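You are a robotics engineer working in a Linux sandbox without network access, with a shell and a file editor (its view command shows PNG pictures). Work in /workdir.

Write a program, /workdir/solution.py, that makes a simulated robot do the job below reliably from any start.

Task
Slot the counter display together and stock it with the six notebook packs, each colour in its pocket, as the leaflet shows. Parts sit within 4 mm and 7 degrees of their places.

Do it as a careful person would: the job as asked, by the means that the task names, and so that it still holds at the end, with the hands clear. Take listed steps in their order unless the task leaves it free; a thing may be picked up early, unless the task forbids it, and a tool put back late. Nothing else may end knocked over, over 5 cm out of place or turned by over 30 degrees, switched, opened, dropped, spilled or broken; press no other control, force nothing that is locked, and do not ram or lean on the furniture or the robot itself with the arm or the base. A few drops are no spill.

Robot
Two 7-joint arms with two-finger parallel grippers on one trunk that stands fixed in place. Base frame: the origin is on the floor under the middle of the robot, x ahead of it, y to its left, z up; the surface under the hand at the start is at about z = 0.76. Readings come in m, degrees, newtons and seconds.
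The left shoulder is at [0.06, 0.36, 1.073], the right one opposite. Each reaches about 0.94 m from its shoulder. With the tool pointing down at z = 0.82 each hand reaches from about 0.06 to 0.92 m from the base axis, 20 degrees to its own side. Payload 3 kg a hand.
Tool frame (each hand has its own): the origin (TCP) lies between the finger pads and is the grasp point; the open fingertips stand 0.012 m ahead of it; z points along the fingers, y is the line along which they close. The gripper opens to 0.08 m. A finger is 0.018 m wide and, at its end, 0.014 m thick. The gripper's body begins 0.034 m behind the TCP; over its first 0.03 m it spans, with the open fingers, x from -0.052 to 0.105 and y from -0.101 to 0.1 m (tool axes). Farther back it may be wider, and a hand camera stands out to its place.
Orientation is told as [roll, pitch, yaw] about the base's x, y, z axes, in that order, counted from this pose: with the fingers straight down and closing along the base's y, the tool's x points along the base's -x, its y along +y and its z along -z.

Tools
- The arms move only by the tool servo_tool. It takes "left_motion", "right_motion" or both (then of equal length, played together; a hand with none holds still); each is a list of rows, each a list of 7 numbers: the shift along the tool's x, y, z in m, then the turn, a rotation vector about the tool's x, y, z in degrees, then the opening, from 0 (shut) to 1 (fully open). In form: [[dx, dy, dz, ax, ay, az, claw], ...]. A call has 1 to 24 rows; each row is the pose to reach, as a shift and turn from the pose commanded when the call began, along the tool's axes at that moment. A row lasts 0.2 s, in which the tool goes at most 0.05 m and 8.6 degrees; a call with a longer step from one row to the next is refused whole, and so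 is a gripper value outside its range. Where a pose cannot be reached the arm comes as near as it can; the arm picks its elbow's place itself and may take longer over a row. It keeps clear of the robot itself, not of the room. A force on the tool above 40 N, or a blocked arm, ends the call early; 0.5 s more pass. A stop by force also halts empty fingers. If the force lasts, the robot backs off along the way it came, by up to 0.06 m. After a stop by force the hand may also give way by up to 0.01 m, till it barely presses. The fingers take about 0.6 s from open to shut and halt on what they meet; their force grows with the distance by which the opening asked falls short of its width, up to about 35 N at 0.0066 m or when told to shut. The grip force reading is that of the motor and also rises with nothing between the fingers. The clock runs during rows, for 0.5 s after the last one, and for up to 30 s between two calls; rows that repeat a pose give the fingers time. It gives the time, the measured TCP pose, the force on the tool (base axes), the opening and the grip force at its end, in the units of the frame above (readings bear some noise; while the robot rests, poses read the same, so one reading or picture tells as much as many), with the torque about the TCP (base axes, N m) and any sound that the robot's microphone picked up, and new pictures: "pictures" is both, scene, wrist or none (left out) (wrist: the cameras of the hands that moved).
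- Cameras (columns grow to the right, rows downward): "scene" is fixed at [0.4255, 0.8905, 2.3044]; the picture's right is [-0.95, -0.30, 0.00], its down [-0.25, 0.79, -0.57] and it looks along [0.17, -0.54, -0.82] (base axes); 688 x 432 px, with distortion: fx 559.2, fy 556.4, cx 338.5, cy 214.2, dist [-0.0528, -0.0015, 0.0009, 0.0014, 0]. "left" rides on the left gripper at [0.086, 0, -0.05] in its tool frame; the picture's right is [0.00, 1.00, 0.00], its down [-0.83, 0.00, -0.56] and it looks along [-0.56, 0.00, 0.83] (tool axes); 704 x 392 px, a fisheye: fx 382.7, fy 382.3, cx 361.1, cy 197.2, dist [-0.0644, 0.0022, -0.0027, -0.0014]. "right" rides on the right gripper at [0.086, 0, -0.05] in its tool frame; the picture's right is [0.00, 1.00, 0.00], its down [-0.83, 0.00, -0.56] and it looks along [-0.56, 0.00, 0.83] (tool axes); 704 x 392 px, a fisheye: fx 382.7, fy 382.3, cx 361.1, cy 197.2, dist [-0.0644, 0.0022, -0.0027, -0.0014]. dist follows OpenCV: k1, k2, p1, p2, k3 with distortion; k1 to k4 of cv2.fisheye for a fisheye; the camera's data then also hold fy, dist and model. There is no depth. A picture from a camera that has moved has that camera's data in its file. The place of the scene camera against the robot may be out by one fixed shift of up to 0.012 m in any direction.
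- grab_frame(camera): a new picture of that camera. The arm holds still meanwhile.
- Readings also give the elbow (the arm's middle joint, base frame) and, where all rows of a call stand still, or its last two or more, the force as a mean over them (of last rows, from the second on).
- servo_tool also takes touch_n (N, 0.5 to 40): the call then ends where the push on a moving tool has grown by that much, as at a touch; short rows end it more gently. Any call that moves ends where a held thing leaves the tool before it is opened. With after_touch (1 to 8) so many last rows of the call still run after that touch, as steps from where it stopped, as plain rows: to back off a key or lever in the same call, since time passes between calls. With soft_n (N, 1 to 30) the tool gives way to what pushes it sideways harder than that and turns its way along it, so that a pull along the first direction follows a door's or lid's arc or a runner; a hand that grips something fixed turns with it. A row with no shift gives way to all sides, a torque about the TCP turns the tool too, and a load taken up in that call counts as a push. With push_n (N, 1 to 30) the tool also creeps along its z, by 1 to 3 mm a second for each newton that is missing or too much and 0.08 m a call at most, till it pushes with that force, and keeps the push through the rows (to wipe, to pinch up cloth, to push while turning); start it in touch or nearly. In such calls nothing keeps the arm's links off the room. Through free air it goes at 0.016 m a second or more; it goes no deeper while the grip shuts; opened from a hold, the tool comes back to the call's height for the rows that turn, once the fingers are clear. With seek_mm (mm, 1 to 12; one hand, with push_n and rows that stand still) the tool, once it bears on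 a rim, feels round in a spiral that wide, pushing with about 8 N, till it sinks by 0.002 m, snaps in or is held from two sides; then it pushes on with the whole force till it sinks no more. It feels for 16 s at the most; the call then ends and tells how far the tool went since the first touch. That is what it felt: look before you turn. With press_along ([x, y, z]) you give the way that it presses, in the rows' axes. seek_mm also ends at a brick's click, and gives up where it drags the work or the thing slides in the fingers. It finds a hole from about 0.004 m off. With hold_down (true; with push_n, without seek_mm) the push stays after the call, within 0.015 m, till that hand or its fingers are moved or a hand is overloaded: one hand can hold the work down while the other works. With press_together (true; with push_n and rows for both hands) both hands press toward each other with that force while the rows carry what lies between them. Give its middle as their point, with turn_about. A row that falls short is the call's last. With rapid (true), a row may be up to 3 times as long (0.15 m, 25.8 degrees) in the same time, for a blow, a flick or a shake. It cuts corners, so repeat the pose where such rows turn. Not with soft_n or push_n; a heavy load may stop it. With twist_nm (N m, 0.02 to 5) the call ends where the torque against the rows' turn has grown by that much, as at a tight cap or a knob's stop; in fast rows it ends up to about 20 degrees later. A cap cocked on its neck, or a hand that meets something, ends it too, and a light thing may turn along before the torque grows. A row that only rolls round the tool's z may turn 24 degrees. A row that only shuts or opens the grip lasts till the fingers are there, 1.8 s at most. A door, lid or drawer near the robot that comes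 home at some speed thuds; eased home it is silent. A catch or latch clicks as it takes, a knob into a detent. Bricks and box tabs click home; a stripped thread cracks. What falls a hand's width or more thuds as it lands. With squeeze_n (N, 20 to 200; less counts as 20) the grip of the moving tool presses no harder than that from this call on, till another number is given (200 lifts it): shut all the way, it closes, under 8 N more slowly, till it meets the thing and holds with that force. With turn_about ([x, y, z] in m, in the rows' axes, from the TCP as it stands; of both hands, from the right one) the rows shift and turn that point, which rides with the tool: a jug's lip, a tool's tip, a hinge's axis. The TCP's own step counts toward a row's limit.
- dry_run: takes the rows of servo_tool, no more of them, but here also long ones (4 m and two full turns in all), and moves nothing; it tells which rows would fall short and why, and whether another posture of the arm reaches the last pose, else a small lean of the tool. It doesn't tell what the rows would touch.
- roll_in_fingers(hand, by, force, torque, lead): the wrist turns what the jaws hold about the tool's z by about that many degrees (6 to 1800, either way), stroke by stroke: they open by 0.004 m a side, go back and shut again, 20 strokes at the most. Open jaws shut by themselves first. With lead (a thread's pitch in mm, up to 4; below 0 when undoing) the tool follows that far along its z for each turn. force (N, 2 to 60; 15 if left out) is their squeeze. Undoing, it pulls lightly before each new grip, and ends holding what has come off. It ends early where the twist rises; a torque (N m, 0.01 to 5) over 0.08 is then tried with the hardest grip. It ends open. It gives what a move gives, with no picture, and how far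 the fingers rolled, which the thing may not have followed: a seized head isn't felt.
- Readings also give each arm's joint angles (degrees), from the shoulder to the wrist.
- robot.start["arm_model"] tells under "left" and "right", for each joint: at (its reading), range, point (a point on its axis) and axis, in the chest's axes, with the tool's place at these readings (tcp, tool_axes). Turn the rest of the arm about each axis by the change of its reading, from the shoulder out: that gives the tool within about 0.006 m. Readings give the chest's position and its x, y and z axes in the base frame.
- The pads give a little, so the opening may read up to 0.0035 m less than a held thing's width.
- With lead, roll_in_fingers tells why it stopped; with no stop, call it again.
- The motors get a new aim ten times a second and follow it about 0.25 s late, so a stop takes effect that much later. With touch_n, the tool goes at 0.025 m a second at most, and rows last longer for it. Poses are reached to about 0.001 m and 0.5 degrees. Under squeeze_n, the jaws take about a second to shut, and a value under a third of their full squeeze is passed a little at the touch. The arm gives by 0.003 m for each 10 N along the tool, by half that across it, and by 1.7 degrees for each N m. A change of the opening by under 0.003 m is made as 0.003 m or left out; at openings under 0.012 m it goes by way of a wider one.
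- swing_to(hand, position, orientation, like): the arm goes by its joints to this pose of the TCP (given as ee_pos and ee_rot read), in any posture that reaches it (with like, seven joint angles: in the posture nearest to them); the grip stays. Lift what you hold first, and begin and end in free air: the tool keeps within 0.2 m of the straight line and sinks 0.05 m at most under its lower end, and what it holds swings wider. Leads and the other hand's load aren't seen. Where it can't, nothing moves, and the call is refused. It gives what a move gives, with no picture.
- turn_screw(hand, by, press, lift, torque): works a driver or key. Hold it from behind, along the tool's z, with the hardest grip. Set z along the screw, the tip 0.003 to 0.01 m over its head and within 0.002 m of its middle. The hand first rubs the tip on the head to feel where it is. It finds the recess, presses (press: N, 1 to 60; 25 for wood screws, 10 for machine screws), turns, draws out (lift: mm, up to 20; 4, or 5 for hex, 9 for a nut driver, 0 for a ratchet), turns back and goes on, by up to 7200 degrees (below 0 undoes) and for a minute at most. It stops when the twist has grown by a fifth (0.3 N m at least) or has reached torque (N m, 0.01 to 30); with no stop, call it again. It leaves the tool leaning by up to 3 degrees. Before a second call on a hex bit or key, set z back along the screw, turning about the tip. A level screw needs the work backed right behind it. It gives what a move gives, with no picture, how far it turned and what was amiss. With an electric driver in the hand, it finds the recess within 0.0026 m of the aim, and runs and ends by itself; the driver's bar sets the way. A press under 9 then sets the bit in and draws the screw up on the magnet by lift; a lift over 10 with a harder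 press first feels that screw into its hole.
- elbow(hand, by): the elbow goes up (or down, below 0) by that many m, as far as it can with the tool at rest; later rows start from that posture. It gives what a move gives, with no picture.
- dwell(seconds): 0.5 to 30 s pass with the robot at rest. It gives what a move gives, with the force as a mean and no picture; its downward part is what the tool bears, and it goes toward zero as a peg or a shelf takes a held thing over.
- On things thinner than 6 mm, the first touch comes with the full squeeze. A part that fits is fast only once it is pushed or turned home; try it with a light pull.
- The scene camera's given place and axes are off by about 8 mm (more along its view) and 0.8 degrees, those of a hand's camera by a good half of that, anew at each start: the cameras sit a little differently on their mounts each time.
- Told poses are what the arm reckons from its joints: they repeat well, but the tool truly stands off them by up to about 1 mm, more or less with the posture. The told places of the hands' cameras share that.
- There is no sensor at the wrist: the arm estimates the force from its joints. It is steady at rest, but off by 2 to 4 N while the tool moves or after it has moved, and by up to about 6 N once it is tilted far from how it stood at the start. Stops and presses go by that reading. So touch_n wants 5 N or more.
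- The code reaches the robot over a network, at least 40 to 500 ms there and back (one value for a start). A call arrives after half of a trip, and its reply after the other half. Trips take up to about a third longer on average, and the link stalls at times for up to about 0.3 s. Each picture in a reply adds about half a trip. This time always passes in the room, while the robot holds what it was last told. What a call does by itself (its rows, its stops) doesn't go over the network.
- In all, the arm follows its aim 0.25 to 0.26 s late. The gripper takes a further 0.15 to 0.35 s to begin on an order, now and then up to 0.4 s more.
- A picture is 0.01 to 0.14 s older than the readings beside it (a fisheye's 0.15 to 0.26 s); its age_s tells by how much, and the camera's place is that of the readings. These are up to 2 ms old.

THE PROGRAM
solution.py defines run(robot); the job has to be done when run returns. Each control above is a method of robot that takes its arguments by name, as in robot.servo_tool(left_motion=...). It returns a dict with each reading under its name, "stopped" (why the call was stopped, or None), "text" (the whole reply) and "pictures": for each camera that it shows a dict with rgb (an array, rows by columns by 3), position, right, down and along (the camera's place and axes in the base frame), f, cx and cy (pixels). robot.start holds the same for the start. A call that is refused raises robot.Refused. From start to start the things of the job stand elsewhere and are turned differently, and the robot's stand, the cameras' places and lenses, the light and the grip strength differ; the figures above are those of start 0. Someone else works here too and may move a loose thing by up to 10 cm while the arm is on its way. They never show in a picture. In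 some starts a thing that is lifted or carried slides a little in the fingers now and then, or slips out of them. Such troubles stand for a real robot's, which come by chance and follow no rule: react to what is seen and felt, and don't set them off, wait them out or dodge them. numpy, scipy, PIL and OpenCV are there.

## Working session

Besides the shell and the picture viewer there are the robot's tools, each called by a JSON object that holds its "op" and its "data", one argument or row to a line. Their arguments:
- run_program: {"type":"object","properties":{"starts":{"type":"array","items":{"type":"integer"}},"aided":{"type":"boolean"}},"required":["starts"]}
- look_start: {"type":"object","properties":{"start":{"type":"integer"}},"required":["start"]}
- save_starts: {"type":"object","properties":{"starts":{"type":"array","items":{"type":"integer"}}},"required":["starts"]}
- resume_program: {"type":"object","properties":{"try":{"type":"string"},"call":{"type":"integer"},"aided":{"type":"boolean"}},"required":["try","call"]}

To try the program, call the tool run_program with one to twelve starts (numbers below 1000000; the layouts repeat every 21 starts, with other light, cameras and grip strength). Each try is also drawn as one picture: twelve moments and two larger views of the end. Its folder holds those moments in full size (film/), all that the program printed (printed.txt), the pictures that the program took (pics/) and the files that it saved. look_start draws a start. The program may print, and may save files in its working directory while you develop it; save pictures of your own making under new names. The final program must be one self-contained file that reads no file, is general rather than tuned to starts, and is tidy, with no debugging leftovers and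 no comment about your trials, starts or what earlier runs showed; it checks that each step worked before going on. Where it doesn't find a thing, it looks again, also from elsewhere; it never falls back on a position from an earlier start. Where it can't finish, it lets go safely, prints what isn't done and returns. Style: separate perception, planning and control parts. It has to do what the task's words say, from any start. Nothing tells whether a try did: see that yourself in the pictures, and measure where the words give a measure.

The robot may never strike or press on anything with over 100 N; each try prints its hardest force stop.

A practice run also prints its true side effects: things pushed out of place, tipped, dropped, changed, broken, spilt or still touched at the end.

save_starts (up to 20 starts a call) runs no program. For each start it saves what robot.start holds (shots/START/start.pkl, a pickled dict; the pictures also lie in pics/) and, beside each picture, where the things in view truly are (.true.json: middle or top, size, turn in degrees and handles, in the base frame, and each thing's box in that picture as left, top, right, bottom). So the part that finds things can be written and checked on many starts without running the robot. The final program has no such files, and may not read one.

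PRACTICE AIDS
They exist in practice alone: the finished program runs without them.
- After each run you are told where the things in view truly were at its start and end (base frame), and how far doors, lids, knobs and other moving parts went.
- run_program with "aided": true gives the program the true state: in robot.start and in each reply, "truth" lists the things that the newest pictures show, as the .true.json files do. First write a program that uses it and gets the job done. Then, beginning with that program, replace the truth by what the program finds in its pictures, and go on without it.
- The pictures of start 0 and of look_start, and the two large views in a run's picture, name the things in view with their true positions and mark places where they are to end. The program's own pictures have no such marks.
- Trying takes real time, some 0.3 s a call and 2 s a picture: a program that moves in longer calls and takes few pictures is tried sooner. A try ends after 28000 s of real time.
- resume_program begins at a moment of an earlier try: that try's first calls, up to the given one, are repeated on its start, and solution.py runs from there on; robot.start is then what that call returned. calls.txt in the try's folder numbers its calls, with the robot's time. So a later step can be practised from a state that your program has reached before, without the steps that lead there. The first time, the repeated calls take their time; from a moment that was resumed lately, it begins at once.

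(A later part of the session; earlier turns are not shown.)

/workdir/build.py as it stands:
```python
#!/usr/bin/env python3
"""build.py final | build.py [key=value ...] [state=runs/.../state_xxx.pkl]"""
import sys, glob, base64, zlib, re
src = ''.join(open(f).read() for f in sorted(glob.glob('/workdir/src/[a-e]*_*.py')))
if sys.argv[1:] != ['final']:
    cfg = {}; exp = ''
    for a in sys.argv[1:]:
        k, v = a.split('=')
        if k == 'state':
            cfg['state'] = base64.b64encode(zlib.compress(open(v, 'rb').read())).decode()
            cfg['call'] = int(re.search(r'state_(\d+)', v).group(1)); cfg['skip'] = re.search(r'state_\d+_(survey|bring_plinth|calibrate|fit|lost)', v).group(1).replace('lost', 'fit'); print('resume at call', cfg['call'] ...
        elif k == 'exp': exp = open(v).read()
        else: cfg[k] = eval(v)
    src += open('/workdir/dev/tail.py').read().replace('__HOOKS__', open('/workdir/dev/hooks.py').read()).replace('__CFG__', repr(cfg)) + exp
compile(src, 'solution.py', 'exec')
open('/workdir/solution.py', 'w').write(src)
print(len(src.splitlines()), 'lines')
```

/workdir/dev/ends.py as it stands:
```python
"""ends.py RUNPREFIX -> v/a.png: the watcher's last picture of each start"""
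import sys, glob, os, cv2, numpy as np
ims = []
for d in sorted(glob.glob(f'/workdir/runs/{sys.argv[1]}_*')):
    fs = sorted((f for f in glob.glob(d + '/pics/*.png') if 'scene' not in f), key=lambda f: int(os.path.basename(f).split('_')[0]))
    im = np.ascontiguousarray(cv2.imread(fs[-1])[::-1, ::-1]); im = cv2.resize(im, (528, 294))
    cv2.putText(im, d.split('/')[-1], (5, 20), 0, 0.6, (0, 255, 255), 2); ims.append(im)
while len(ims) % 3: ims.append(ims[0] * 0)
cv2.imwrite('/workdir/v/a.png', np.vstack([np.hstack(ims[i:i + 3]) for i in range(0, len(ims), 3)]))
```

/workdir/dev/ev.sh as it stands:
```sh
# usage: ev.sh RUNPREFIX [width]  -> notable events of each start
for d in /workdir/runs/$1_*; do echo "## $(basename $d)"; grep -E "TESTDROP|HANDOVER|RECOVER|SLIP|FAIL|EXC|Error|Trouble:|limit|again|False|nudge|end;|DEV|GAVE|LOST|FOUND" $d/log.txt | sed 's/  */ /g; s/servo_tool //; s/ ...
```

{"op": "run_program", "data": {
  "starts": [63,65,68,69,64,66,67,70,71,72,78,83]
}}

```text
start 63: the program ran to its end; ended at 1919 s after 1041 calls; force stops 0; side effects: none; picture: runs/074_start63/film.png
truly, at the start (base frame, m): display plinth middle [0.747, -0.062, 0.773], turned 136.0 degrees; stepped side panel middle [0.78, 0.274, 0.842], turned -90.0 degrees; stepped side panel middle [0.82, 0.274, 0.842], turned -90.0 degrees; stepped side panel middle [0.86, 0.274, 0.842], turned -90.0 degrees; price board middle [0.62, 0.265, 0.788], turned -90.0 degrees; low cross board middle [0.7, 0.265, 0.803], turned -90.0 degrees; high cross board middle [0.74, 0.265, 0.818], turned -90.0 degrees; tall cross board middle [0.9, 0.265, 0.833], turned -90.0 degrees; low riser middle [0.542, 0.264, 0.775], turned 112.0 degrees; low riser middle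 [0.481, 0.075, 0.775], turned 63.0 degrees; tall riser middle [0.506, -0.312, 0.79], turned -153.0 degrees; tall riser middle [0.435, -0.107, 0.79], turned -162.0 degrees; blue notebook pack middle [0.756, -0.438, 0.839], turned -85.0 degrees; orange notebook pack middle [0.804, -0.303, 0.839], turned -85.0 degrees; red notebook pack middle [0.684, -0.314, 0.839], turned -85.0 degrees; green notebook pack middle [0.816, -0.432, 0.839], turned -85.0 degrees
truly, at the end (base frame, m): display plinth middle [0.521, -0.05, 0.773], turned -91.0 degrees; stepped side panel middle [0.512, 0.06, 0.844], turned -1.0 degrees; stepped side panel middle [0.511, -0.05, 0.844], turned -1.0 degrees; stepped side panel middle [0.509, -0.16, 0.844], turned -1.0 degrees; price board middle [0.454, -0.049, 0.808], turned -91.0 degrees; low cross board middle [0.491, -0.049, 0.823], turned -91.0 degrees; high cross board middle [0.529, -0.05, 0.838], turned -91.0 degrees; tall cross board middle [0.567, -0.051, 0.854], turned -91.0 degrees; tall riser middle [0.55, 0.002, 0.816], turned 90.0 degrees; blue notebook pack middle [0.475, 0.005, 0.859], turned -91.0 degrees; orange notebook pack middle [0.473, -0.105, 0.859], turned -91.0 degrees; red notebook pack middle [0.512, 0.005, 0.889], turned -91.0 degrees; green notebook pack middle [0.51, -0.106, 0.889], turned -91.0 degrees; pink notebook pack middle [0.55, 0.002, 0.919], turned -90.0 degrees; purple notebook pack middle [0.548, -0.107, 0.919], turned -91.0 degrees; forked post middle [0.596, 0.004, 0.895], turned -1.0 degrees
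Trying again: the left hand has lost what it held.
Trying again: the left hand has lost what it held.
Trying again: the header does not go in.
The display is built and stocked.
[1038 1908.0]   part header True (-0.46 0.09 -0.50 | 0.21 0.29 -0.10) sup 0.91

start 65: the program ran to its end; ended at 1799 s after 889 calls; force stops 1, the hardest at 40 N; side effects: none; picture: runs/074_start65/film.png
truly, at the start (base frame, m): display plinth middle [0.783, -0.077, 0.773], turned 85.0 degrees; stepped side panel middle [0.766, 0.264, 0.842], turned -95.0 degrees; stepped side panel middle [0.805, 0.261, 0.842], turned -95.0 degrees; stepped side panel middle [0.845, 0.257, 0.842], turned -95.0 degrees; price board middle [0.606, 0.271, 0.788], turned -95.0 degrees; low cross board middle [0.685, 0.263, 0.803], turned -95.0 degrees; high cross board middle [0.725, 0.259, 0.818], turned -95.0 degrees; tall cross board middle [0.884, 0.244, 0.833], turned -95.0 degrees; low riser middle [0.442, 0.211, 0.775], turned 89.0 degrees; low riser middle [0.532, -0.013, 0.775], turned 137.0 degrees; tall riser middle [0.528, -0.176, 0.79], turned 6.0 degrees; tall riser middle [0.502, -0.308, 0.79], turned 87.0 degrees; blue notebook pack middle [0.71, -0.453, 0.839], turned -91.0 degrees; orange notebook pack middle [0.772, -0.324, 0.839], turned -91.0 degrees; red notebook pack middle [0.652, -0.322, 0.839], turned -91.0 degrees; green notebook pack middle [0.77, -0.454, 0.839], turned -91.0 degrees
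truly, at the end (base frame, m): display plinth middle [0.517, -0.061, 0.773], turned -90.0 degrees; stepped side panel middle [0.506, 0.049, 0.844], turned 0.0 degrees; stepped side panel middle [0.507, -0.061, 0.844], turned 0.0 degrees; stepped side panel middle [0.507, -0.171, 0.844], turned 0.0 degrees; price board middle [0.45, -0.062, 0.808], turned -90.0 degrees; low cross board middle [0.488, -0.061, 0.823], turned -90.0 degrees; high cross board middle [0.526, -0.061, 0.838], turned -90.0 degrees; tall cross board middle [0.564, -0.061, 0.853], turned -90.0 degrees; blue notebook pack middle [0.471, -0.007, 0.859], turned -90.0 degrees; orange notebook pack middle [0.47, -0.117, 0.859], turned -90.0 degrees; red notebook pack middle [0.508, -0.008, 0.889], turned -90.0 degrees; green notebook pack middle [0.508, -0.119, 0.889], turned -89.0 degrees; pink notebook pack middle [0.546, -0.007, 0.919], turned -90.0 degrees; purple notebook pack middle [0.546, -0.117, 0.919], turned -89.0 degrees; forked post middle [0.591, -0.006, 0.895], turned 0.0 degrees; forked post middle [0.591, -0.115, 0.895], turned 0.0 degrees
The display is built and stocked.
[ 886 1788.0]   part header True (-1.21 1.16 -0.71 | 0.88 0.68 0.03) sup 0.88

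start 68: the program ran to its end; ended at 1973 s after 961 calls; force stops 1, the hardest at 40 N; side effects: none; picture: runs/074_start68/film.png
truly, at the start (base frame, m): display plinth middle [0.76, -0.041, 0.773], turned -2.0 degrees; stepped side panel middle [0.787, 0.345, 0.842], turned -81.0 degrees; stepped side panel middle [0.826, 0.351, 0.842], turned -81.0 degrees; stepped side panel middle [0.866, 0.357, 0.842], turned -81.0 degrees; price board middle [0.63, 0.312, 0.788], turned -81.0 degrees; low cross board middle [0.709, 0.324, 0.803], turned -81.0 degrees; high cross board middle [0.749, 0.33, 0.818], turned -81.0 degrees; tall cross board middle [0.907, 0.355, 0.833], turned -81.0 degrees; low riser middle [0.423, 0.194, 0.775], turned 13.0 degrees; low riser middle [0.593, -0.221, 0.775], turned 64.0 degrees; tall riser middle [0.516, 0.028, 0.79], turned -176.0 degrees; tall riser middle [0.47, -0.376, 0.79], turned 51.0 degrees; blue notebook pack middle [0.742, -0.389, 0.839], turned -93.0 degrees; orange notebook pack middle [0.808, -0.262, 0.839], turned -93.0 degrees; red notebook pack middle [0.688, -0.257, 0.839], turned -93.0 degrees; green notebook pack middle [0.802, -0.392, 0.839], turned -93.0 degrees
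truly, at the end (base frame, m): display plinth middle [0.518, 0.0, 0.773], turned -89.0 degrees; stepped side panel middle [0.507, 0.109, 0.844], turned 1.0 degrees; stepped side panel middle [0.508, -0.001, 0.844], turned 1.0 degrees; stepped side panel middle [0.51, -0.111, 0.844], turned 1.0 degrees; price board middle [0.452, -0.001, 0.808], turned -89.0 degrees; low cross board middle [0.49, 0.0, 0.823], turned -89.0 degrees; high cross board middle [0.528, 0.0, 0.839], turned -89.0 degrees; tall cross board middle [0.565, -0.001, 0.853], turned -89.0 degrees; blue notebook pack middle [0.471, 0.052, 0.859], turned -90.0 degrees; orange notebook pack middle [0.472, -0.055, 0.859], turned -89.0 degrees; red notebook pack middle [0.509, 0.051, 0.889], turned -89.0 degrees; green notebook pack middle [0.51, -0.057, 0.889], turned -89.0 degrees; pink notebook pack middle [0.547, 0.054, 0.919], turned -89.0 degrees; purple notebook pack middle [0.548, -0.056, 0.919], turned -90.0 degrees; forked post middle [0.593, -0.055, 0.895], turned 1.0 degrees; forked post middle [0.592, 0.056, 0.895], turned 1.0 degrees
Trying again: the left hand has lost what it held.
Trying again: the right hand was stopped in row 3 (right hand): the held thing left the tool; the commanded pose is now the measured one.
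Trying again: the right hand has lost what it held.
Trying again: the right hand was stopped in row 3 (right hand): the held thing left the tool; the commanded pose is now the measured one.
Trying again: the right hand has lost what it held.
The display is built and stocked.
[ 958 1961.3]   part header True (-1.79 -0.13 -0.63 | 0.02 0.45 -0.07) sup 0.82

start 69: the program ran to its end; ended at 1674 s after 892 calls; force stops 0; side effects: none; picture: runs/074_start69/film.png
truly, at the start (base frame, m): display plinth middle [0.771, -0.084, 0.773], turned -117.0 degrees; stepped side panel middle [0.781, 0.25, 0.842], turned -84.0 degrees; stepped side panel middle [0.821, 0.254, 0.842], turned -84.0 degrees; stepped side panel middle [0.861, 0.259, 0.842], turned -84.0 degrees; price board middle [0.623, 0.224, 0.788], turned -84.0 degrees; low cross board middle [0.702, 0.233, 0.803], turned -84.0 degrees; high cross board middle [0.742, 0.237, 0.818], turned -84.0 degrees; tall cross board middle [0.901, 0.254, 0.833], turned -84.0 degrees; low riser middle [0.439, 0.104, 0.775], turned -169.0 degrees; low riser middle [0.521, -0.026, 0.775], turned 63.0 degrees; tall riser middle [0.532, -0.282, 0.79], turned 172.0 degrees; tall riser middle [0.488, -0.464, 0.79], turned -54.0 degrees; blue notebook pack middle [0.759, -0.488, 0.839], turned -85.0 degrees; orange notebook pack middle [0.808, -0.354, 0.839], turned -85.0 degrees; red notebook pack middle [0.689, -0.364, 0.839], turned -85.0 degrees; green notebook pack middle [0.819, -0.483, 0.839], turned -85.0 degrees
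truly, at the end (base frame, m): display plinth middle [0.522, -0.1, 0.773], turned -91.0 degrees; stepped side panel middle [0.514, 0.01, 0.844], turned -1.0 degrees; stepped side panel middle [0.511, -0.1, 0.844], turned -1.0 degrees; stepped side panel middle [0.509, -0.21, 0.844], turned -1.0 degrees; price board middle [0.455, -0.098, 0.808], turned -91.0 degrees; low cross board middle [0.492, -0.1, 0.823], turned -92.0 degrees; high cross board middle [0.53, -0.1, 0.838], turned -91.0 degrees; tall cross board middle [0.569, -0.102, 0.853], turned -91.0 degrees; blue notebook pack middle [0.477, -0.045, 0.859], turned -91.0 degrees; orange notebook pack middle [0.472, -0.153, 0.859], turned -92.0 degrees; red notebook pack middle [0.513, -0.047, 0.889], turned -91.0 degrees; green notebook pack middle [0.51, -0.153, 0.889], turned -92.0 degrees; pink notebook pack middle [0.551, -0.046, 0.919], turned -92.0 degrees; purple notebook pack middle [0.548, -0.154, 0.919], turned -93.0 degrees; forked post middle [0.598, -0.046, 0.895], turned -1.0 degrees; forked post middle [0.595, -0.156, 0.895], turned -1.0 degrees
The display is built and stocked.
[ 889 1662.8]   part header True (-0.97 1.16 -0.34 | 0.96 0.61 -0.10) sup 0.88

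start 64: the program ran to its end; ended at 1990 s after 897 calls; force stops 1, the hardest at 40 N; side effects: none; picture: runs/074_start64/film.png
truly, at the start (base frame, m): display plinth middle [0.77, -0.082, 0.773], turned -88.0 degrees; stepped side panel middle [0.786, 0.25, 0.842], turned -98.0 degrees; stepped side panel middle [0.826, 0.245, 0.842], turned -98.0 degrees; stepped side panel middle [0.865, 0.239, 0.842], turned -98.0 degrees; price board middle [0.626, 0.263, 0.788], turned -98.0 degrees; low cross board middle [0.706, 0.252, 0.803], turned -98.0 degrees; high cross board middle [0.745, 0.247, 0.818], turned -98.0 degrees; tall cross board middle [0.904, 0.225, 0.833], turned -98.0 degrees; low riser middle [0.594, -0.129, 0.775], turned -117.0 degrees; low riser middle [0.563, 0.074, 0.775], turned -83.0 degrees; tall riser middle [0.479, -0.336, 0.79], turned -79.0 degrees; tall riser middle [0.566, -0.509, 0.79], turned 6.0 degrees; blue notebook pack middle [0.745, -0.436, 0.839], turned -84.0 degrees; orange notebook pack middle [0.791, -0.3, 0.839], turned -84.0 degrees; red notebook pack middle [0.671, -0.313, 0.839], turned -84.0 degrees; green notebook pack middle [0.805, -0.429, 0.839], turned -84.0 degrees
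truly, at the end (base frame, m): display plinth middle [0.543, -0.059, 0.773], turned -89.0 degrees; stepped side panel middle [0.531, 0.051, 0.844], turned 0.0 degrees; stepped side panel middle [0.533, -0.059, 0.844], turned 1.0 degrees; stepped side panel middle [0.534, -0.169, 0.844], turned 1.0 degrees; price board middle [0.476, -0.06, 0.808], turned -89.0 degrees; low cross board middle [0.514, -0.059, 0.823], turned -89.0 degrees; high cross board middle [0.552, -0.059, 0.838], turned -89.0 degrees; tall cross board middle [0.589, -0.059, 0.853], turned -90.0 degrees; blue notebook pack middle [0.497, -0.006, 0.859], turned -90.0 degrees; orange notebook pack middle [0.497, -0.116, 0.859], turned -89.0 degrees; red notebook pack middle [0.533, -0.004, 0.889], turned -89.0 degrees; green notebook pack middle [0.534, -0.116, 0.889], turned -89.0 degrees; pink notebook pack middle [0.571, -0.004, 0.919], turned -90.0 degrees; purple notebook pack middle [0.572, -0.116, 0.919], turned -90.0 degrees; forked post middle [0.618, -0.114, 0.895], turned -179.0 degrees; forked post middle [0.616, -0.003, 0.896], turned 1.0 degrees
Trying again: the left hand has lost what it held.
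Trying again: the left hand fell short of its goal.
The display is built and stocked.
[ 894 1976.4]   part header True (-0.23 -0.67 -0.05 | -0.45 -0.04 0.09) sup 0.78

start 66: the program ran to its end; ended at 549 s after 234 calls; force stops 0; side effects: none; picture: runs/074_start66/film.png
truly, at the start (base frame, m): display plinth middle [0.769, -0.138, 0.773], turned -85.0 degrees; stepped side panel middle [0.777, 0.26, 0.842], turned -92.0 degrees; stepped side panel middle [0.817, 0.258, 0.842], turned -92.0 degrees; stepped side panel middle [0.857, 0.257, 0.842], turned -92.0 degrees; price board middle [0.617, 0.257, 0.788], turned -92.0 degrees; low cross board middle [0.697, 0.254, 0.803], turned -92.0 degrees; high cross board middle [0.737, 0.252, 0.818], turned -92.0 degrees; tall cross board middle [0.896, 0.246, 0.833], turned -92.0 degrees; low riser middle [0.437, 0.201, 0.775], turned 9.0 degrees; low riser middle [0.55, -0.067, 0.775], turned -106.0 degrees; tall riser middle [0.515, -0.195, 0.79], turned 84.0 degrees; tall riser middle [0.562, -0.315, 0.79], turned -10.0 degrees; blue notebook pack middle [0.749, -0.519, 0.839], turned -85.0 degrees; orange notebook pack middle [0.799, -0.384, 0.839], turned -85.0 degrees; red notebook pack middle [0.679, -0.394, 0.839], turned -85.0 degrees; green notebook pack middle [0.809, -0.514, 0.839], turned -85.0 degrees
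truly, at the end (base frame, m): display plinth middle [0.543, -0.073, 0.773], turned -87.0 degrees; stepped side panel middle [0.526, 0.036, 0.845], turned 3.0 degrees; stepped side panel middle [0.533, -0.073, 0.845], turned 3.0 degrees; stepped side panel middle [0.615, 0.031, 0.795], turned 45.0 degrees; price board middle [0.543, 0.262, 0.788], turned -93.0 degrees; low cross board middle [0.623, 0.258, 0.803], turned -93.0 degrees; high cross board middle [0.663, 0.255, 0.818], turned -93.0 degrees; tall cross board middle [0.823, 0.247, 0.833], turned -93.0 degrees; low riser middle [0.437, 0.201, 0.775], turned 9.0 degrees; low riser middle [0.471, 0.32, 0.775], turned -110.0 degrees; tall riser middle [0.441, -0.323, 0.79], turned 90.0 degrees; tall riser middle [0.562, -0.315, 0.79], turned -10.0 degrees; blue notebook pack middle [0.749, -0.519, 0.839], turned -85.0 degrees; orange notebook pack middle [0.799, -0.384, 0.839], turned -85.0 degrees; red notebook pack middle [0.679, -0.394, 0.839], turned -85.0 degrees; green notebook pack middle [0.809, -0.514, 0.839], turned -85.0 degrees
Trying again: the left hand has lost what it held.
Trying again: the left hand has lost what it held.
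Trying again: the panel cannot be gripped where it is.
Trying again: the panel cannot be gripped where it is.
Trying again: the panel cannot be gripped where it is.
Trying again: the panel cannot be gripped where it is.
Giving up: the panel cannot be gripped where it is. Not in place: panel, price board, low board, high board, tall board, low riser, low riser, tall riser, tall riser, blue pack, orange pack, red pack, green pack, pink pack, purple pack, post, post, header.
[ 232  516.4]   Trouble: the panel cannot be gripped where it is

start 67: the program ran to its end; ended at 1872 s after 868 calls; force stops 0; side effects: none; picture: runs/074_start67/film.png
truly, at the start (base frame, m): display plinth middle [0.751, 0.049, 0.773], turned -89.0 degrees; stepped side panel middle [0.783, 0.341, 0.842], turned -88.0 degrees; stepped side panel middle [0.823, 0.342, 0.842], turned -88.0 degrees; stepped side panel middle [0.862, 0.343, 0.842], turned -88.0 degrees; price board middle [0.623, 0.327, 0.788], turned -88.0 degrees; low cross board middle [0.703, 0.33, 0.803], turned -88.0 degrees; high cross board middle [0.743, 0.331, 0.818], turned -88.0 degrees; tall cross board middle [0.903, 0.335, 0.833], turned -88.0 degrees; low riser middle [0.431, 0.226, 0.775], turned -31.0 degrees; low riser middle [0.549, 0.045, 0.775], turned 81.0 degrees; tall riser middle [0.393, -0.148, 0.79], turned -66.0 degrees; tall riser middle [0.559, -0.139, 0.79], turned -29.0 degrees; blue notebook pack middle [0.727, -0.33, 0.839], turned -95.0 degrees; orange notebook pack middle [0.797, -0.205, 0.839], turned -95.0 degrees; red notebook pack middle [0.677, -0.195, 0.839], turned -95.0 degrees; green notebook pack middle [0.786, -0.335, 0.839], turned -95.0 degrees
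truly, at the end (base frame, m): display plinth middle [0.525, 0.032, 0.773], turned -86.0 degrees; stepped side panel middle [0.508, 0.142, 0.844], turned 4.0 degrees; stepped side panel middle [0.515, 0.032, 0.844], turned 4.0 degrees; stepped side panel middle [0.522, -0.078, 0.844], turned 4.0 degrees; price board middle [0.459, 0.028, 0.808], turned -86.0 degrees; low cross board middle [0.496, 0.03, 0.823], turned -87.0 degrees; high cross board middle [0.534, 0.033, 0.838], turned -86.0 degrees; tall cross board middle [0.572, 0.035, 0.853], turned -87.0 degrees; blue notebook pack middle [0.475, 0.084, 0.859], turned -87.0 degrees; orange notebook pack middle [0.482, -0.026, 0.859], turned -86.0 degrees; red notebook pack middle [0.513, 0.085, 0.889], turned -86.0 degrees; green notebook pack middle [0.521, -0.026, 0.889], turned -86.0 degrees; pink notebook pack middle [0.551, 0.089, 0.919], turned -87.0 degrees; purple notebook pack middle [0.558, -0.021, 0.919], turned -87.0 degrees; forked post middle [0.603, -0.018, 0.895], turned 4.0 degrees; forked post middle [0.596, 0.092, 0.896], turned 5.0 degrees
Trying again: the low riser cannot be gripped where it is.
The display is built and stocked.
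[ 865 1858.4]   part header True (-1.00 0.05 -0.33 | 0.12 0.39 -0.10) sup 0.82

start 70: the program ran to its end; ended at 1849 s after 1010 calls; force stops 0; side effects: none; picture: runs/074_start70/film.png
truly, at the start (base frame, m): display plinth middle [0.759, -0.048, 0.773], turned -78.0 degrees; stepped side panel middle [0.754, 0.27, 0.842], turned -90.0 degrees; stepped side panel middle [0.794, 0.27, 0.842], turned -90.0 degrees; stepped side panel middle [0.834, 0.27, 0.842], turned -90.0 degrees; price board middle [0.594, 0.262, 0.788], turned -90.0 degrees; low cross board middle [0.674, 0.261, 0.803], turned -90.0 degrees; high cross board middle [0.714, 0.261, 0.818], turned -90.0 degrees; tall cross board middle [0.874, 0.261, 0.833], turned -90.0 degrees; low riser middle [0.488, -0.242, 0.775], turned -95.0 degrees; low riser middle [0.604, -0.276, 0.775], turned 77.0 degrees; tall riser middle [0.55, -0.091, 0.79], turned 45.0 degrees; tall riser middle [0.54, -0.483, 0.79], turned 2.0 degrees; blue notebook pack middle [0.764, -0.49, 0.839], turned -89.0 degrees; orange notebook pack middle [0.823, -0.359, 0.839], turned -89.0 degrees; red notebook pack middle [0.703, -0.361, 0.839], turned -89.0 degrees; green notebook pack middle [0.824, -0.489, 0.839], turned -89.0 degrees
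truly, at the end (base frame, m): display plinth middle [0.518, -0.059, 0.773], turned -89.0 degrees; stepped side panel middle [0.507, 0.05, 0.844], turned 1.0 degrees; stepped side panel middle [0.508, -0.059, 0.844], turned 1.0 degrees; stepped side panel middle [0.51, -0.169, 0.844], turned 1.0 degrees; price board middle [0.452, -0.06, 0.808], turned -89.0 degrees; low cross board middle [0.49, -0.06, 0.823], turned -89.0 degrees; high cross board middle [0.528, -0.059, 0.838], turned -89.0 degrees; tall cross board middle [0.566, -0.058, 0.853], turned -89.0 degrees; tall riser middle [0.548, -0.003, 0.816], turned 91.0 degrees; blue notebook pack middle [0.472, -0.006, 0.859], turned -90.0 degrees; orange notebook pack middle [0.473, -0.117, 0.859], turned -89.0 degrees; red notebook pack middle [0.509, -0.005, 0.889], turned -89.0 degrees; green notebook pack middle [0.511, -0.117, 0.889], turned -90.0 degrees; pink notebook pack middle [0.547, -0.004, 0.919], turned -90.0 degrees; purple notebook pack middle [0.549, -0.113, 0.919], turned -90.0 degrees; forked post middle [0.593, -0.113, 0.895], turned -179.0 degrees
Trying again: the header does not go in.
Trying again: the header does not go in.
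Trying again: the header does not go in.
Trying again: the header does not go in.
Trying again: the header does not go in.
The display is built and stocked.
[1006 1834.9]   part header True (-0.77 -1.15 0.32 | -0.82 -0.24 -0.05) sup 0.80

start 71: the program ran to its end; ended at 1615 s after 867 calls; force stops 0; side effects: none; picture: runs/074_start71/film.png
truly, at the start (base frame, m): display plinth middle [0.764, -0.004, 0.773], turned -87.0 degrees; stepped side panel middle [0.788, 0.323, 0.842], turned -85.0 degrees; stepped side panel middle [0.828, 0.327, 0.842], turned -85.0 degrees; stepped side panel middle [0.868, 0.33, 0.842], turned -85.0 degrees; price board middle [0.63, 0.301, 0.788], turned -85.0 degrees; low cross board middle [0.709, 0.307, 0.803], turned -85.0 degrees; high cross board middle [0.749, 0.311, 0.818], turned -85.0 degrees; tall cross board middle [0.909, 0.325, 0.833], turned -85.0 degrees; low riser middle [0.577, 0.017, 0.775], turned -71.0 degrees; low riser middle [0.52, -0.191, 0.775], turned -147.0 degrees; tall riser middle [0.56, -0.37, 0.79], turned 176.0 degrees; tall riser middle [0.57, -0.474, 0.79], turned -92.0 degrees; blue notebook pack middle [0.757, -0.419, 0.839], turned -88.0 degrees; orange notebook pack middle [0.812, -0.286, 0.839], turned -88.0 degrees; red notebook pack middle [0.692, -0.291, 0.839], turned -88.0 degrees; green notebook pack middle [0.817, -0.416, 0.839], turned -88.0 degrees
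truly, at the end (base frame, m): display plinth middle [0.532, -0.028, 0.773], turned -94.0 degrees; stepped side panel middle [0.528, 0.083, 0.844], turned -4.0 degrees; stepped side panel middle [0.522, -0.028, 0.845], turned -4.0 degrees; stepped side panel middle [0.514, -0.137, 0.844], turned -4.0 degrees; price board middle [0.465, -0.023, 0.808], turned -94.0 degrees; low cross board middle [0.503, -0.026, 0.824], turned -93.0 degrees; high cross board middle [0.54, -0.029, 0.838], turned -93.0 degrees; tall cross board middle [0.578, -0.032, 0.853], turned -94.0 degrees; tall riser middle [0.556, -0.084, 0.816], turned 87.0 degrees; tall riser middle [0.564, 0.023, 0.816], turned -94.0 degrees; blue notebook pack middle [0.487, 0.028, 0.859], turned -94.0 degrees; orange notebook pack middle [0.481, -0.08, 0.859], turned -94.0 degrees; red notebook pack middle [0.526, 0.027, 0.889], turned -93.0 degrees; green notebook pack middle [0.518, -0.084, 0.889], turned -94.0 degrees; pink notebook pack middle [0.564, 0.021, 0.919], turned -94.0 degrees; purple notebook pack middle [0.557, -0.086, 0.919], turned -94.0 degrees
Trying again: the low riser does not go in.
The display is built and stocked.
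[ 864 1603.5]   part header True (-0.32 0.87 -0.57 | 0.71 0.26 0.08) sup 0.89

start 72: the program ran to its end; ended at 1738 s after 830 calls; force stops 0; side effects: none; picture: runs/074_start72/film.png
truly, at the start (base frame, m): display plinth middle [0.766, -0.052, 0.773], turned -78.0 degrees; stepped side panel middle [0.785, 0.266, 0.842], turned -91.0 degrees; stepped side panel middle [0.825, 0.266, 0.842], turned -91.0 degrees; stepped side panel middle [0.865, 0.265, 0.842], turned -91.0 degrees; price board middle [0.624, 0.259, 0.788], turned -91.0 degrees; low cross board middle [0.704, 0.258, 0.803], turned -91.0 degrees; high cross board middle [0.744, 0.257, 0.818], turned -91.0 degrees; tall cross board middle [0.904, 0.256, 0.833], turned -91.0 degrees; low riser middle [0.478, 0.258, 0.775], turned 167.0 degrees; low riser middle [0.423, -0.15, 0.775], turned -146.0 degrees; tall riser middle [0.533, -0.113, 0.79], turned -104.0 degrees; tall riser middle [0.489, -0.392, 0.79], turned -120.0 degrees; blue notebook pack middle [0.709, -0.465, 0.839], turned -109.0 degrees; orange notebook pack middle [0.808, -0.362, 0.839], turned -109.0 degrees; red notebook pack middle [0.694, -0.323, 0.839], turned -109.0 degrees; green notebook pack middle [0.766, -0.485, 0.839], turned -109.0 degrees
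truly, at the end (base frame, m): display plinth middle [0.518, -0.06, 0.773], turned -89.0 degrees; stepped side panel middle [0.505, 0.049, 0.844], turned 1.0 degrees; stepped side panel middle [0.507, -0.061, 0.844], turned 1.0 degrees; stepped side panel middle [0.509, -0.171, 0.844], turned 1.0 degrees; price board middle [0.45, -0.062, 0.808], turned -89.0 degrees; low cross board middle [0.488, -0.061, 0.823], turned -89.0 degrees; high cross board middle [0.526, -0.06, 0.838], turned -89.0 degrees; tall cross board middle [0.564, -0.061, 0.853], turned -89.0 degrees; blue notebook pack middle [0.469, -0.009, 0.859], turned -90.0 degrees; orange notebook pack middle [0.472, -0.118, 0.859], turned -89.0 degrees; red notebook pack middle [0.508, -0.007, 0.889], turned -89.0 degrees; green notebook pack middle [0.508, -0.116, 0.889], turned -89.0 degrees; pink notebook pack middle [0.545, -0.006, 0.919], turned -89.0 degrees; purple notebook pack middle [0.546, -0.118, 0.919], turned -89.0 degrees; forked post middle [0.593, -0.114, 0.895], turned -179.0 degrees; forked post middle [0.591, -0.005, 0.895], turned 1.0 degrees
The display is built and stocked.
[ 825 1722.6]   part header True (-0.65 -0.50 -0.12 | -0.09 0.46 0.21) sup 0.89

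start 78: the program ran to its end; ended at 1494 s after 821 calls; force stops 0; side effects: none; picture: runs/074_start78/film.png
truly, at the start (base frame, m): display plinth middle [0.74, -0.065, 0.773], turned -88.0 degrees; stepped side panel middle [0.781, 0.272, 0.842], turned -82.0 degrees; stepped side panel middle [0.821, 0.277, 0.842], turned -82.0 degrees; stepped side panel middle [0.86, 0.283, 0.842], turned -82.0 degrees; price board middle [0.624, 0.24, 0.788], turned -82.0 degrees; low cross board middle [0.703, 0.251, 0.803], turned -82.0 degrees; high cross board middle [0.743, 0.257, 0.818], turned -82.0 degrees; tall cross board middle [0.901, 0.28, 0.833], turned -82.0 degrees; low riser middle [0.574, 0.011, 0.775], turned -99.0 degrees; low riser middle [0.495, -0.219, 0.775], turned 79.0 degrees; tall riser middle [0.583, -0.135, 0.79], turned -100.0 degrees; tall riser middle [0.48, -0.377, 0.79], turned 52.0 degrees; blue notebook pack middle [0.713, -0.489, 0.839], turned -100.0 degrees; orange notebook pack middle [0.793, -0.371, 0.839], turned -100.0 degrees; red notebook pack middle [0.675, -0.351, 0.839], turned -100.0 degrees; green notebook pack middle [0.772, -0.499, 0.839], turned -100.0 degrees
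truly, at the end (base frame, m): display plinth middle [0.549, -0.082, 0.773], turned -92.0 degrees; stepped side panel middle [0.542, 0.029, 0.845], turned -2.0 degrees; stepped side panel middle [0.539, -0.081, 0.844], turned -2.0 degrees; stepped side panel middle [0.535, -0.191, 0.845], turned -2.0 degrees; price board middle [0.482, -0.08, 0.808], turned -92.0 degrees; low cross board middle [0.52, -0.081, 0.823], turned -92.0 degrees; high cross board middle [0.558, -0.081, 0.838], turned -92.0 degrees; tall cross board middle [0.596, -0.083, 0.853], turned -92.0 degrees; blue notebook pack middle [0.504, -0.026, 0.859], turned -92.0 degrees; orange notebook pack middle [0.499, -0.134, 0.859], turned -92.0 degrees; red notebook pack middle [0.541, -0.027, 0.889], turned -92.0 degrees; green notebook pack middle [0.538, -0.136, 0.889], turned -92.0 degrees; pink notebook pack middle [0.579, -0.028, 0.919], turned -92.0 degrees; purple notebook pack middle [0.576, -0.136, 0.919], turned -92.0 degrees; forked post middle [0.621, -0.14, 0.896], turned 178.0 degrees; forked post middle [0.624, -0.029, 0.895], turned -2.0 degrees
The display is built and stocked.
[ 817 1481.0]   part header True (-0.93 -0.17 -0.56 | -0.05 0.55 -0.07) sup 0.89

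start 83: the program ran to its end; ended at 1929 s after 973 calls; force stops 0; side effects: none; picture: runs/074_start83/film.png
truly, at the start (base frame, m): display plinth middle [0.777, -0.004, 0.773], turned 173.0 degrees; stepped side panel middle [0.783, 0.287, 0.842], turned -90.0 degrees; stepped side panel middle [0.823, 0.286, 0.842], turned -90.0 degrees; stepped side panel middle [0.863, 0.286, 0.842], turned -90.0 degrees; price board middle [0.623, 0.278, 0.788], turned -90.0 degrees; low cross board middle [0.703, 0.278, 0.803], turned -90.0 degrees; high cross board middle [0.743, 0.278, 0.818], turned -90.0 degrees; tall cross board middle [0.903, 0.277, 0.833], turned -90.0 degrees; low riser middle [0.517, 0.204, 0.775], turned -56.0 degrees; low riser middle [0.49, 0.08, 0.775], turned -141.0 degrees; tall riser middle [0.437, -0.258, 0.79], turned -110.0 degrees; tall riser middle [0.588, -0.192, 0.79], turned 101.0 degrees; blue notebook pack middle [0.723, -0.451, 0.839], turned -86.0 degrees; orange notebook pack middle [0.775, -0.318, 0.839], turned -86.0 degrees; red notebook pack middle [0.655, -0.325, 0.839], turned -86.0 degrees; green notebook pack middle [0.783, -0.447, 0.839], turned -86.0 degrees
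truly, at the end (base frame, m): display plinth middle [0.517, -0.04, 0.773], turned -91.0 degrees; stepped side panel middle [0.509, 0.07, 0.844], turned -1.0 degrees; stepped side panel middle [0.507, -0.04, 0.844], turned -1.0 degrees; stepped side panel middle [0.505, -0.15, 0.844], turned -1.0 degrees; price board middle [0.45, -0.039, 0.808], turned -91.0 degrees; low cross board middle [0.487, -0.039, 0.823], turned -91.0 degrees; high cross board middle [0.526, -0.04, 0.838], turned -91.0 degrees; tall cross board middle [0.564, -0.041, 0.853], turned -91.0 degrees; blue notebook pack middle [0.471, 0.014, 0.859], turned -91.0 degrees; orange notebook pack middle [0.469, -0.095, 0.859], turned -91.0 degrees; red notebook pack middle [0.507, 0.012, 0.889], turned -90.0 degrees; green notebook pack middle [0.506, -0.095, 0.889], turned -91.0 degrees; pink notebook pack middle [0.546, 0.013, 0.919], turned -91.0 degrees; purple notebook pack middle [0.544, -0.096, 0.919], turned -91.0 degrees; forked post middle [0.59, -0.096, 0.895], turned -1.0 degrees; forked post middle [0.592, 0.014, 0.896], turned -1.0 degrees
Trying again: the right hand has lost what it held.
solution.py:3153: UserWarning: Gimbal lock detected. Setting third angle to zero since it is not possible to uniquely determine all angles.
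  ctx = before(self, *a, **k) if before else None
The display is built and stocked.
[ 969 1916.2]   part header True (-0.39 0.10 -0.19 | 0.12 0.49 -0.01) sup 0.89
```

```bash
cd /workdir; for d in runs/074_*; do echo -n "$(stat -c %y $d/log.txt | cut -c12-19) "; done; echo; bash dev/ev.sh 074 150 | grep -v "RECOVER\|end; cpu"; python dev/ends.py 074
```

```text
04:09:50 04:11:59 04:08:04 03:45:38 04:11:00 04:11:24 04:06:57 04:14:54 04:08:01 04:08:17 04:06:37 04:10:39 
## 074_start63
[ 249 562.5] Trouble: the left hand has lost what it held
[ 249 562.5] SLIP/LOST low riser (496.3 306.1 814.9 | 0.20 0.20 98.80)
[ 267 589.1] FOUND low riser 4 (525.8 270.2 760.0 | -0.00 0.00 99.47) rel (-320.3 -1.4 -0.0 | 0.00 0.00 -169.47) sup 0.86
[ 583 1122.8] Trouble: the left hand has lost what it held
[ 583 1122.8] SLIP/LOST low riser (417.4 209.0 795.1 | 0.00 -0.10 0.30)
[ 602 1151.1] FOUND low riser 4 (418.1 204.8 760.0 | -0.00 -0.00 -0.29) rel (-254.6 -108.8 0.0 | 0.00 -0.00 90.60) sup 0.90
[ 994 1840.0] Trouble: the header does not go in
## 074_start64
[ 51 148.7] . {'push_n': 16, 'press_along': [0.003490651415223732, -0.0017453177327606355, 0.9999923845803573]} STOP row 2 (right hand): the force on 
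[ 820 1799.1] Trouble: the left hand has lost what it held
[ 820 1799.1] SLIP/LOST header (664.6 258.4 937.7 | 0.10 -0.10 -98.00)
[ 838 1831.6] FOUND header 4 (665.2 256.8 764.5 | 0.25 -0.15 -98.12) rel (-314.4 124.8 4.5 | 0.25 -0.15 -8.64) sup 0.95
[ 860 1900.1] Trouble: the left hand fell short of its goal
[ 860 1900.1] TRAVEL FAIL left (663.7 250.9 846.5 | -0.07 0.01 -98.13) -> (616.5 -57.8 1115.5 | -0.00 0.00 -89.43) at (621.6 -22.1 1116.0 | -0.00 -0.2
## 074_start65
[ 96 255.4] . {} STOP row 15 (left hand): the force on the tool passed its limit a l [0.4245 0.0916 0.7865] F[0.1, -0.1, -0.5] w0.0 r [ 0.5149 -0.2083
## 074_start66
[ 159 343.7] Trouble: the left hand has lost what it held
[ 159 343.7] SLIP/LOST low riser (467.1 327.1 795.2 | 0.10 0.10 87.30)
[ 179 376.2] FOUND low riser 4 (472.0 319.4 760.0 | -0.00 0.00 69.40) rel (-395.4 -49.4 -0.0 | -0.00 0.00 156.30) sup 0.91
[ 208 440.8] Trouble: the left hand has lost what it held
[ 208 440.8] SLIP/LOST panel (725.1 -18.9 921.1 | 0.80 -0.80 136.80)
[ 211 442.6] Trouble: the left hand fell short of its goal
[ 211 442.6] TRAVEL FAIL left (686.2 20.0 1046.9 | -0.80 0.80 -43.20) -> (687.0 20.0 1086.9 | -0.80 0.80 -43.20) at (687.1 21.5 1060.1 | -0.80 0.80 -4
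[ 227 471.5] FOUND panel 4 (665.2 -25.8 777.2 | -77.40 14.36 44.64) rel (-41.0 124.3 17.2 | -77.40 14.36 131.59) sup 0.91
[ 228 481.9] nudge panel (665.2 -25.8 777.2 | -77.40 14.36 44.64) ()
[ 228 481.9] Trouble: the panel cannot be gripped where it is
[ 232 516.4] nudge panel (665.2 -25.8 777.2 | -77.40 14.36 44.64) ()
[ 232 516.4] Trouble: the panel cannot be gripped where it is
[ 232 516.4] nudge panel (665.2 -25.8 777.2 | -77.40 14.36 44.64) ()
[ 232 516.4] Trouble: the panel cannot be gripped where it is
[ 232 516.4] nudge panel (665.2 -25.8 777.2 | -77.40 14.36 44.64) ()
[ 232 516.4] Trouble: the panel cannot be gripped where it is
[ 232 516.4] nudge panel (665.2 -25.8 777.2 | -77.40 14.36 44.64) ()
[ 232 516.4] Trouble: the panel cannot be gripped where it is
## 074_start67
[ 164 413.1] close_on low riser left (0.0 0.0 29.0 | 0.00 0.00 0.00) tool (541.0 288.1 789.0 | 0.00 0.00 90.06) False w 0.0405
[ 168 422.4] Trouble: the low riser cannot be gripped where it is
[ 172 431.1] nudge low riser (582.5 337.6 760.0 | -0.00 -0.00 91.49) ()
[ 182 457.5] nudge low riser (566.3 374.6 760.0 | -0.00 0.00 91.85) ()
## 074_start68
[ 44 113.5] nudge low riser (594.0 -222.1 760.0 | -0.00 -0.00 63.81) ()
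[ 108 288.0] . {} STOP row 9 (left hand): the force on the tool passed its limit at l [0.4881 0.1447 0.7851] F[-0.7, 0.8, 0.5] w0.0018 r [ 0.4923 -0.1
[ 509 1100.4] Trouble: the left hand has lost what it held
[ 509 1100.4] SLIP/LOST tall riser (518.9 188.1 967.1 | 0.20 0.20 -30.40)
[ 527 1129.8] FOUND tall riser 4 (513.4 211.3 760.0 | -0.00 -0.00 -18.09) rel (-211.8 -4.0 0.0 | 0.00 -0.00 71.36) sup 0.91
[ 666 1403.9] Trouble: the right hand was stopped in row 3 (right hand): the held thing left the tool; 
[ 666 1403.9] TRAVEL FAIL right (688.6 -256.3 923.8 | 0.17 -0.05 87.43) -> (507.6 54.2 1059.0 | 0.00 0.00 90.69) at (688.0 -256.3 1011.8 | 0.20 0.30 8
[ 667 1406.2] Trouble: the right hand has lost what it held
[ 667 1406.2] SLIP/LOST red pack (687.9 -256.6 889.1 | -0.10 -0.30 -92.40)
[ 683 1434.9] FOUND red pack 4 (692.2 -250.9 765.8 | 0.66 -0.10 -92.73) rel (252.3 168.9 5.8 | 0.66 -0.10 -3.43) sup 0.78
[ 693 1464.8] Trouble: the right hand was stopped in row 3 (right hand): the held thing left the tool; 
[ 693 1464.8] TRAVEL FAIL right (690.0 -249.6 941.2 | 0.04 0.57 86.89) -> (507.6 54.2 1077.5 | 0.00 0.00 90.69) at (689.9 -249.8 1029.9 | 0.30 0.70 86
[ 694 1466.2] Trouble: the right hand has lost what it held
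[ 694 1466.2] SLIP/LOST red pack (688.8 -251.5 888.3 | -0.40 -0.70 -93.20)
[ 711 1493.3] FOUND red pack 4 (690.3 -253.7 765.4 | 0.60 -0.14 -92.44) rel (255.1 167.0 5.4 | 0.60 -0.14 -3.14) sup 0.80
## 074_start69
## 074_start70
[ 847 1558.5] Trouble: the header does not go in
[ 877 1611.6] Trouble: the header does not go in
[ 902 1661.4] Trouble: the header does not go in
[ 932 1715.7] Trouble: the header does not go in
[ 963 1768.2] Trouble: the header does not go in
## 074_start71
[ 455 859.8] Trouble: the low riser does not go in
## 074_start72
[ 412 930.9] Trouble: the left hand fell short of its goal
[ 412 930.9] TRAVEL FAIL left (715.1 281.1 985.5 | -0.06 0.15 -25.03) -> (363.7 136.1 1091.5 | -0.00 -12.00 -45.00) at (469.1 180.2 1091.3 | -0.90 -8.
## 074_start78
[ 37 94.8] close_on low riser right (0.0 0.0 29.0 | 0.00 20.00 0.00) tool (494.7 -220.1 789.0 | 0.00 20.00 78.82) False w 0.0406
## 074_start83
[ 92 227.6] Trouble: the right hand has lost what it held
[ 92 227.6] SLIP/LOST tall riser (421.9 -350.9 835.8 | 0.10 -0.10 36.90)
[ 112 258.2] FOUND tall riser 4 (406.7 -351.6 775.0 | 90.00 -0.00 30.98) rel (12.7 317.3 15.0 | 90.00 -0.00 -141.04) sup 0.93
```

View /workdir/v/a.png

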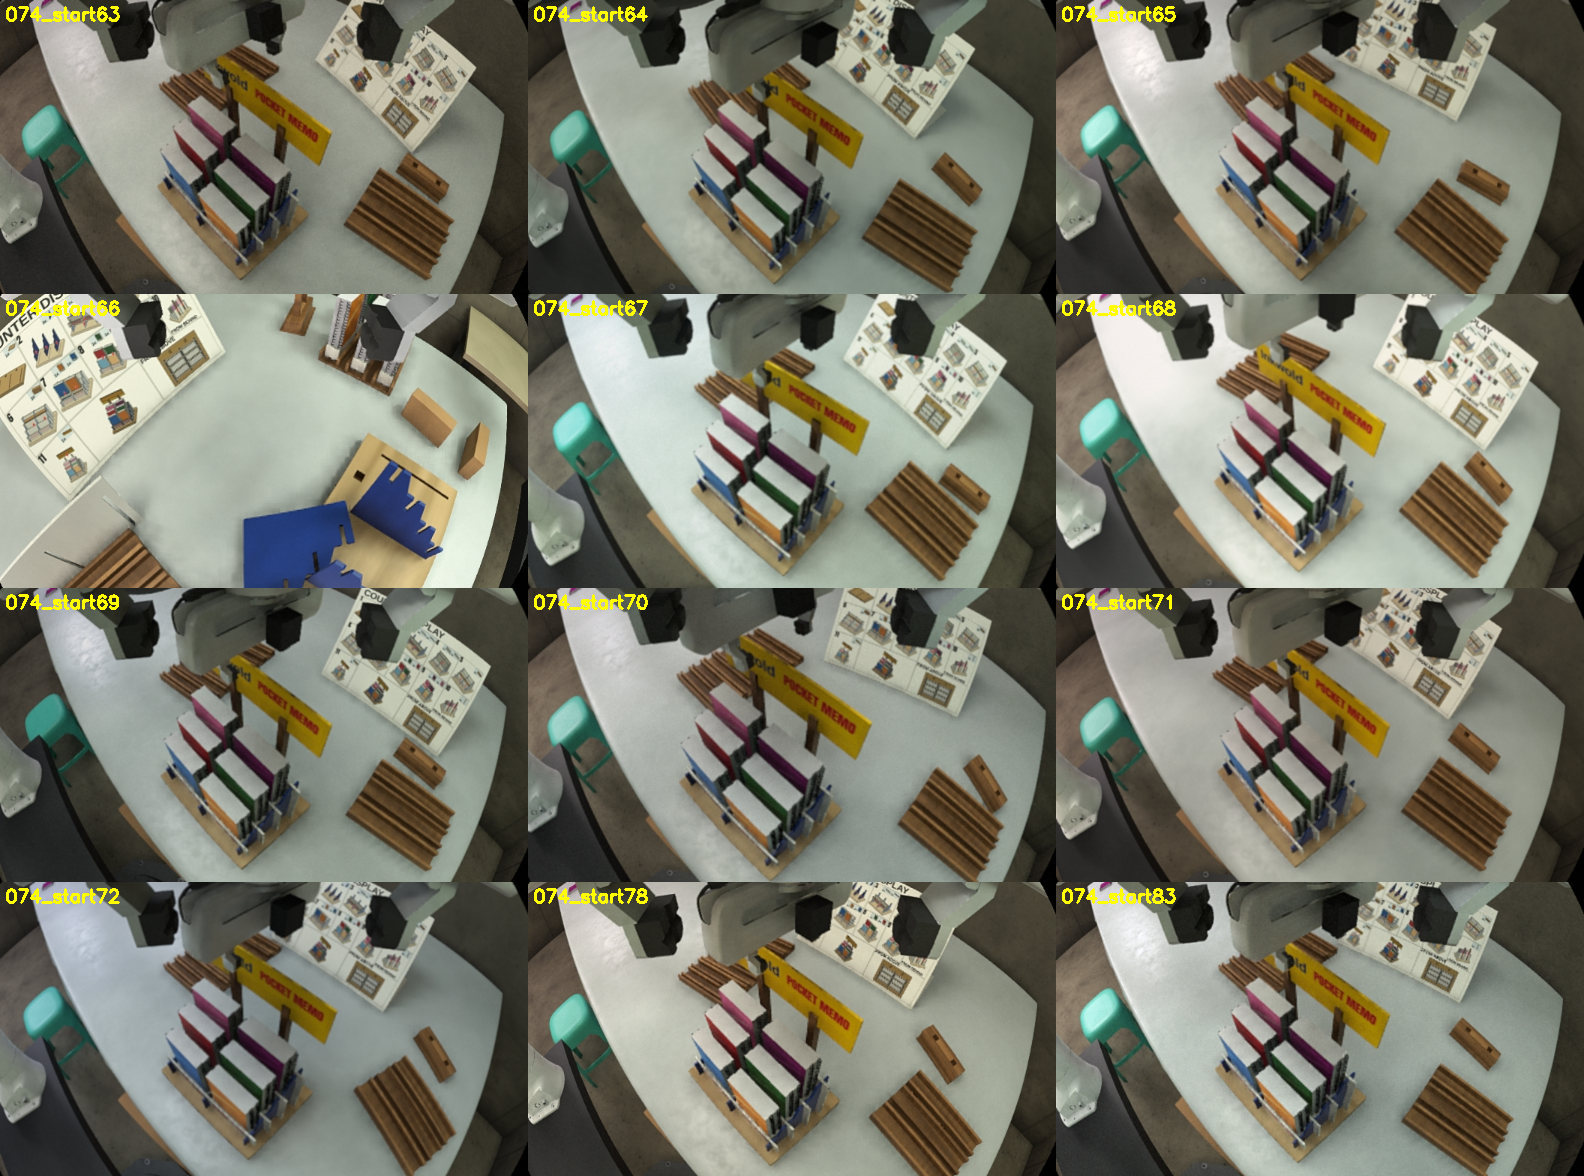

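```bash
cd /workdir && python build.py final && python -m py_compile solution.py && wc -l solution.py && grep -n "open(\|log.txt\|imwrite" solution.py | head; tail -15 solution.py
```

```text
3104 lines
3104 solution.py
            with suppress(Trouble):
                if hand in self.held:
                    self.put_aside(hand)
                self.rest(hand)


def run(robot):
    job = Job(robot)
    try:
        job.work()
        print("The display is built and stocked.")
    except Trouble as trouble:
        print(f"Giving up: {trouble}. Not in place: {', '.join(step.name for step in job.steps_left())}.")
    finally:
        job.finish()
```

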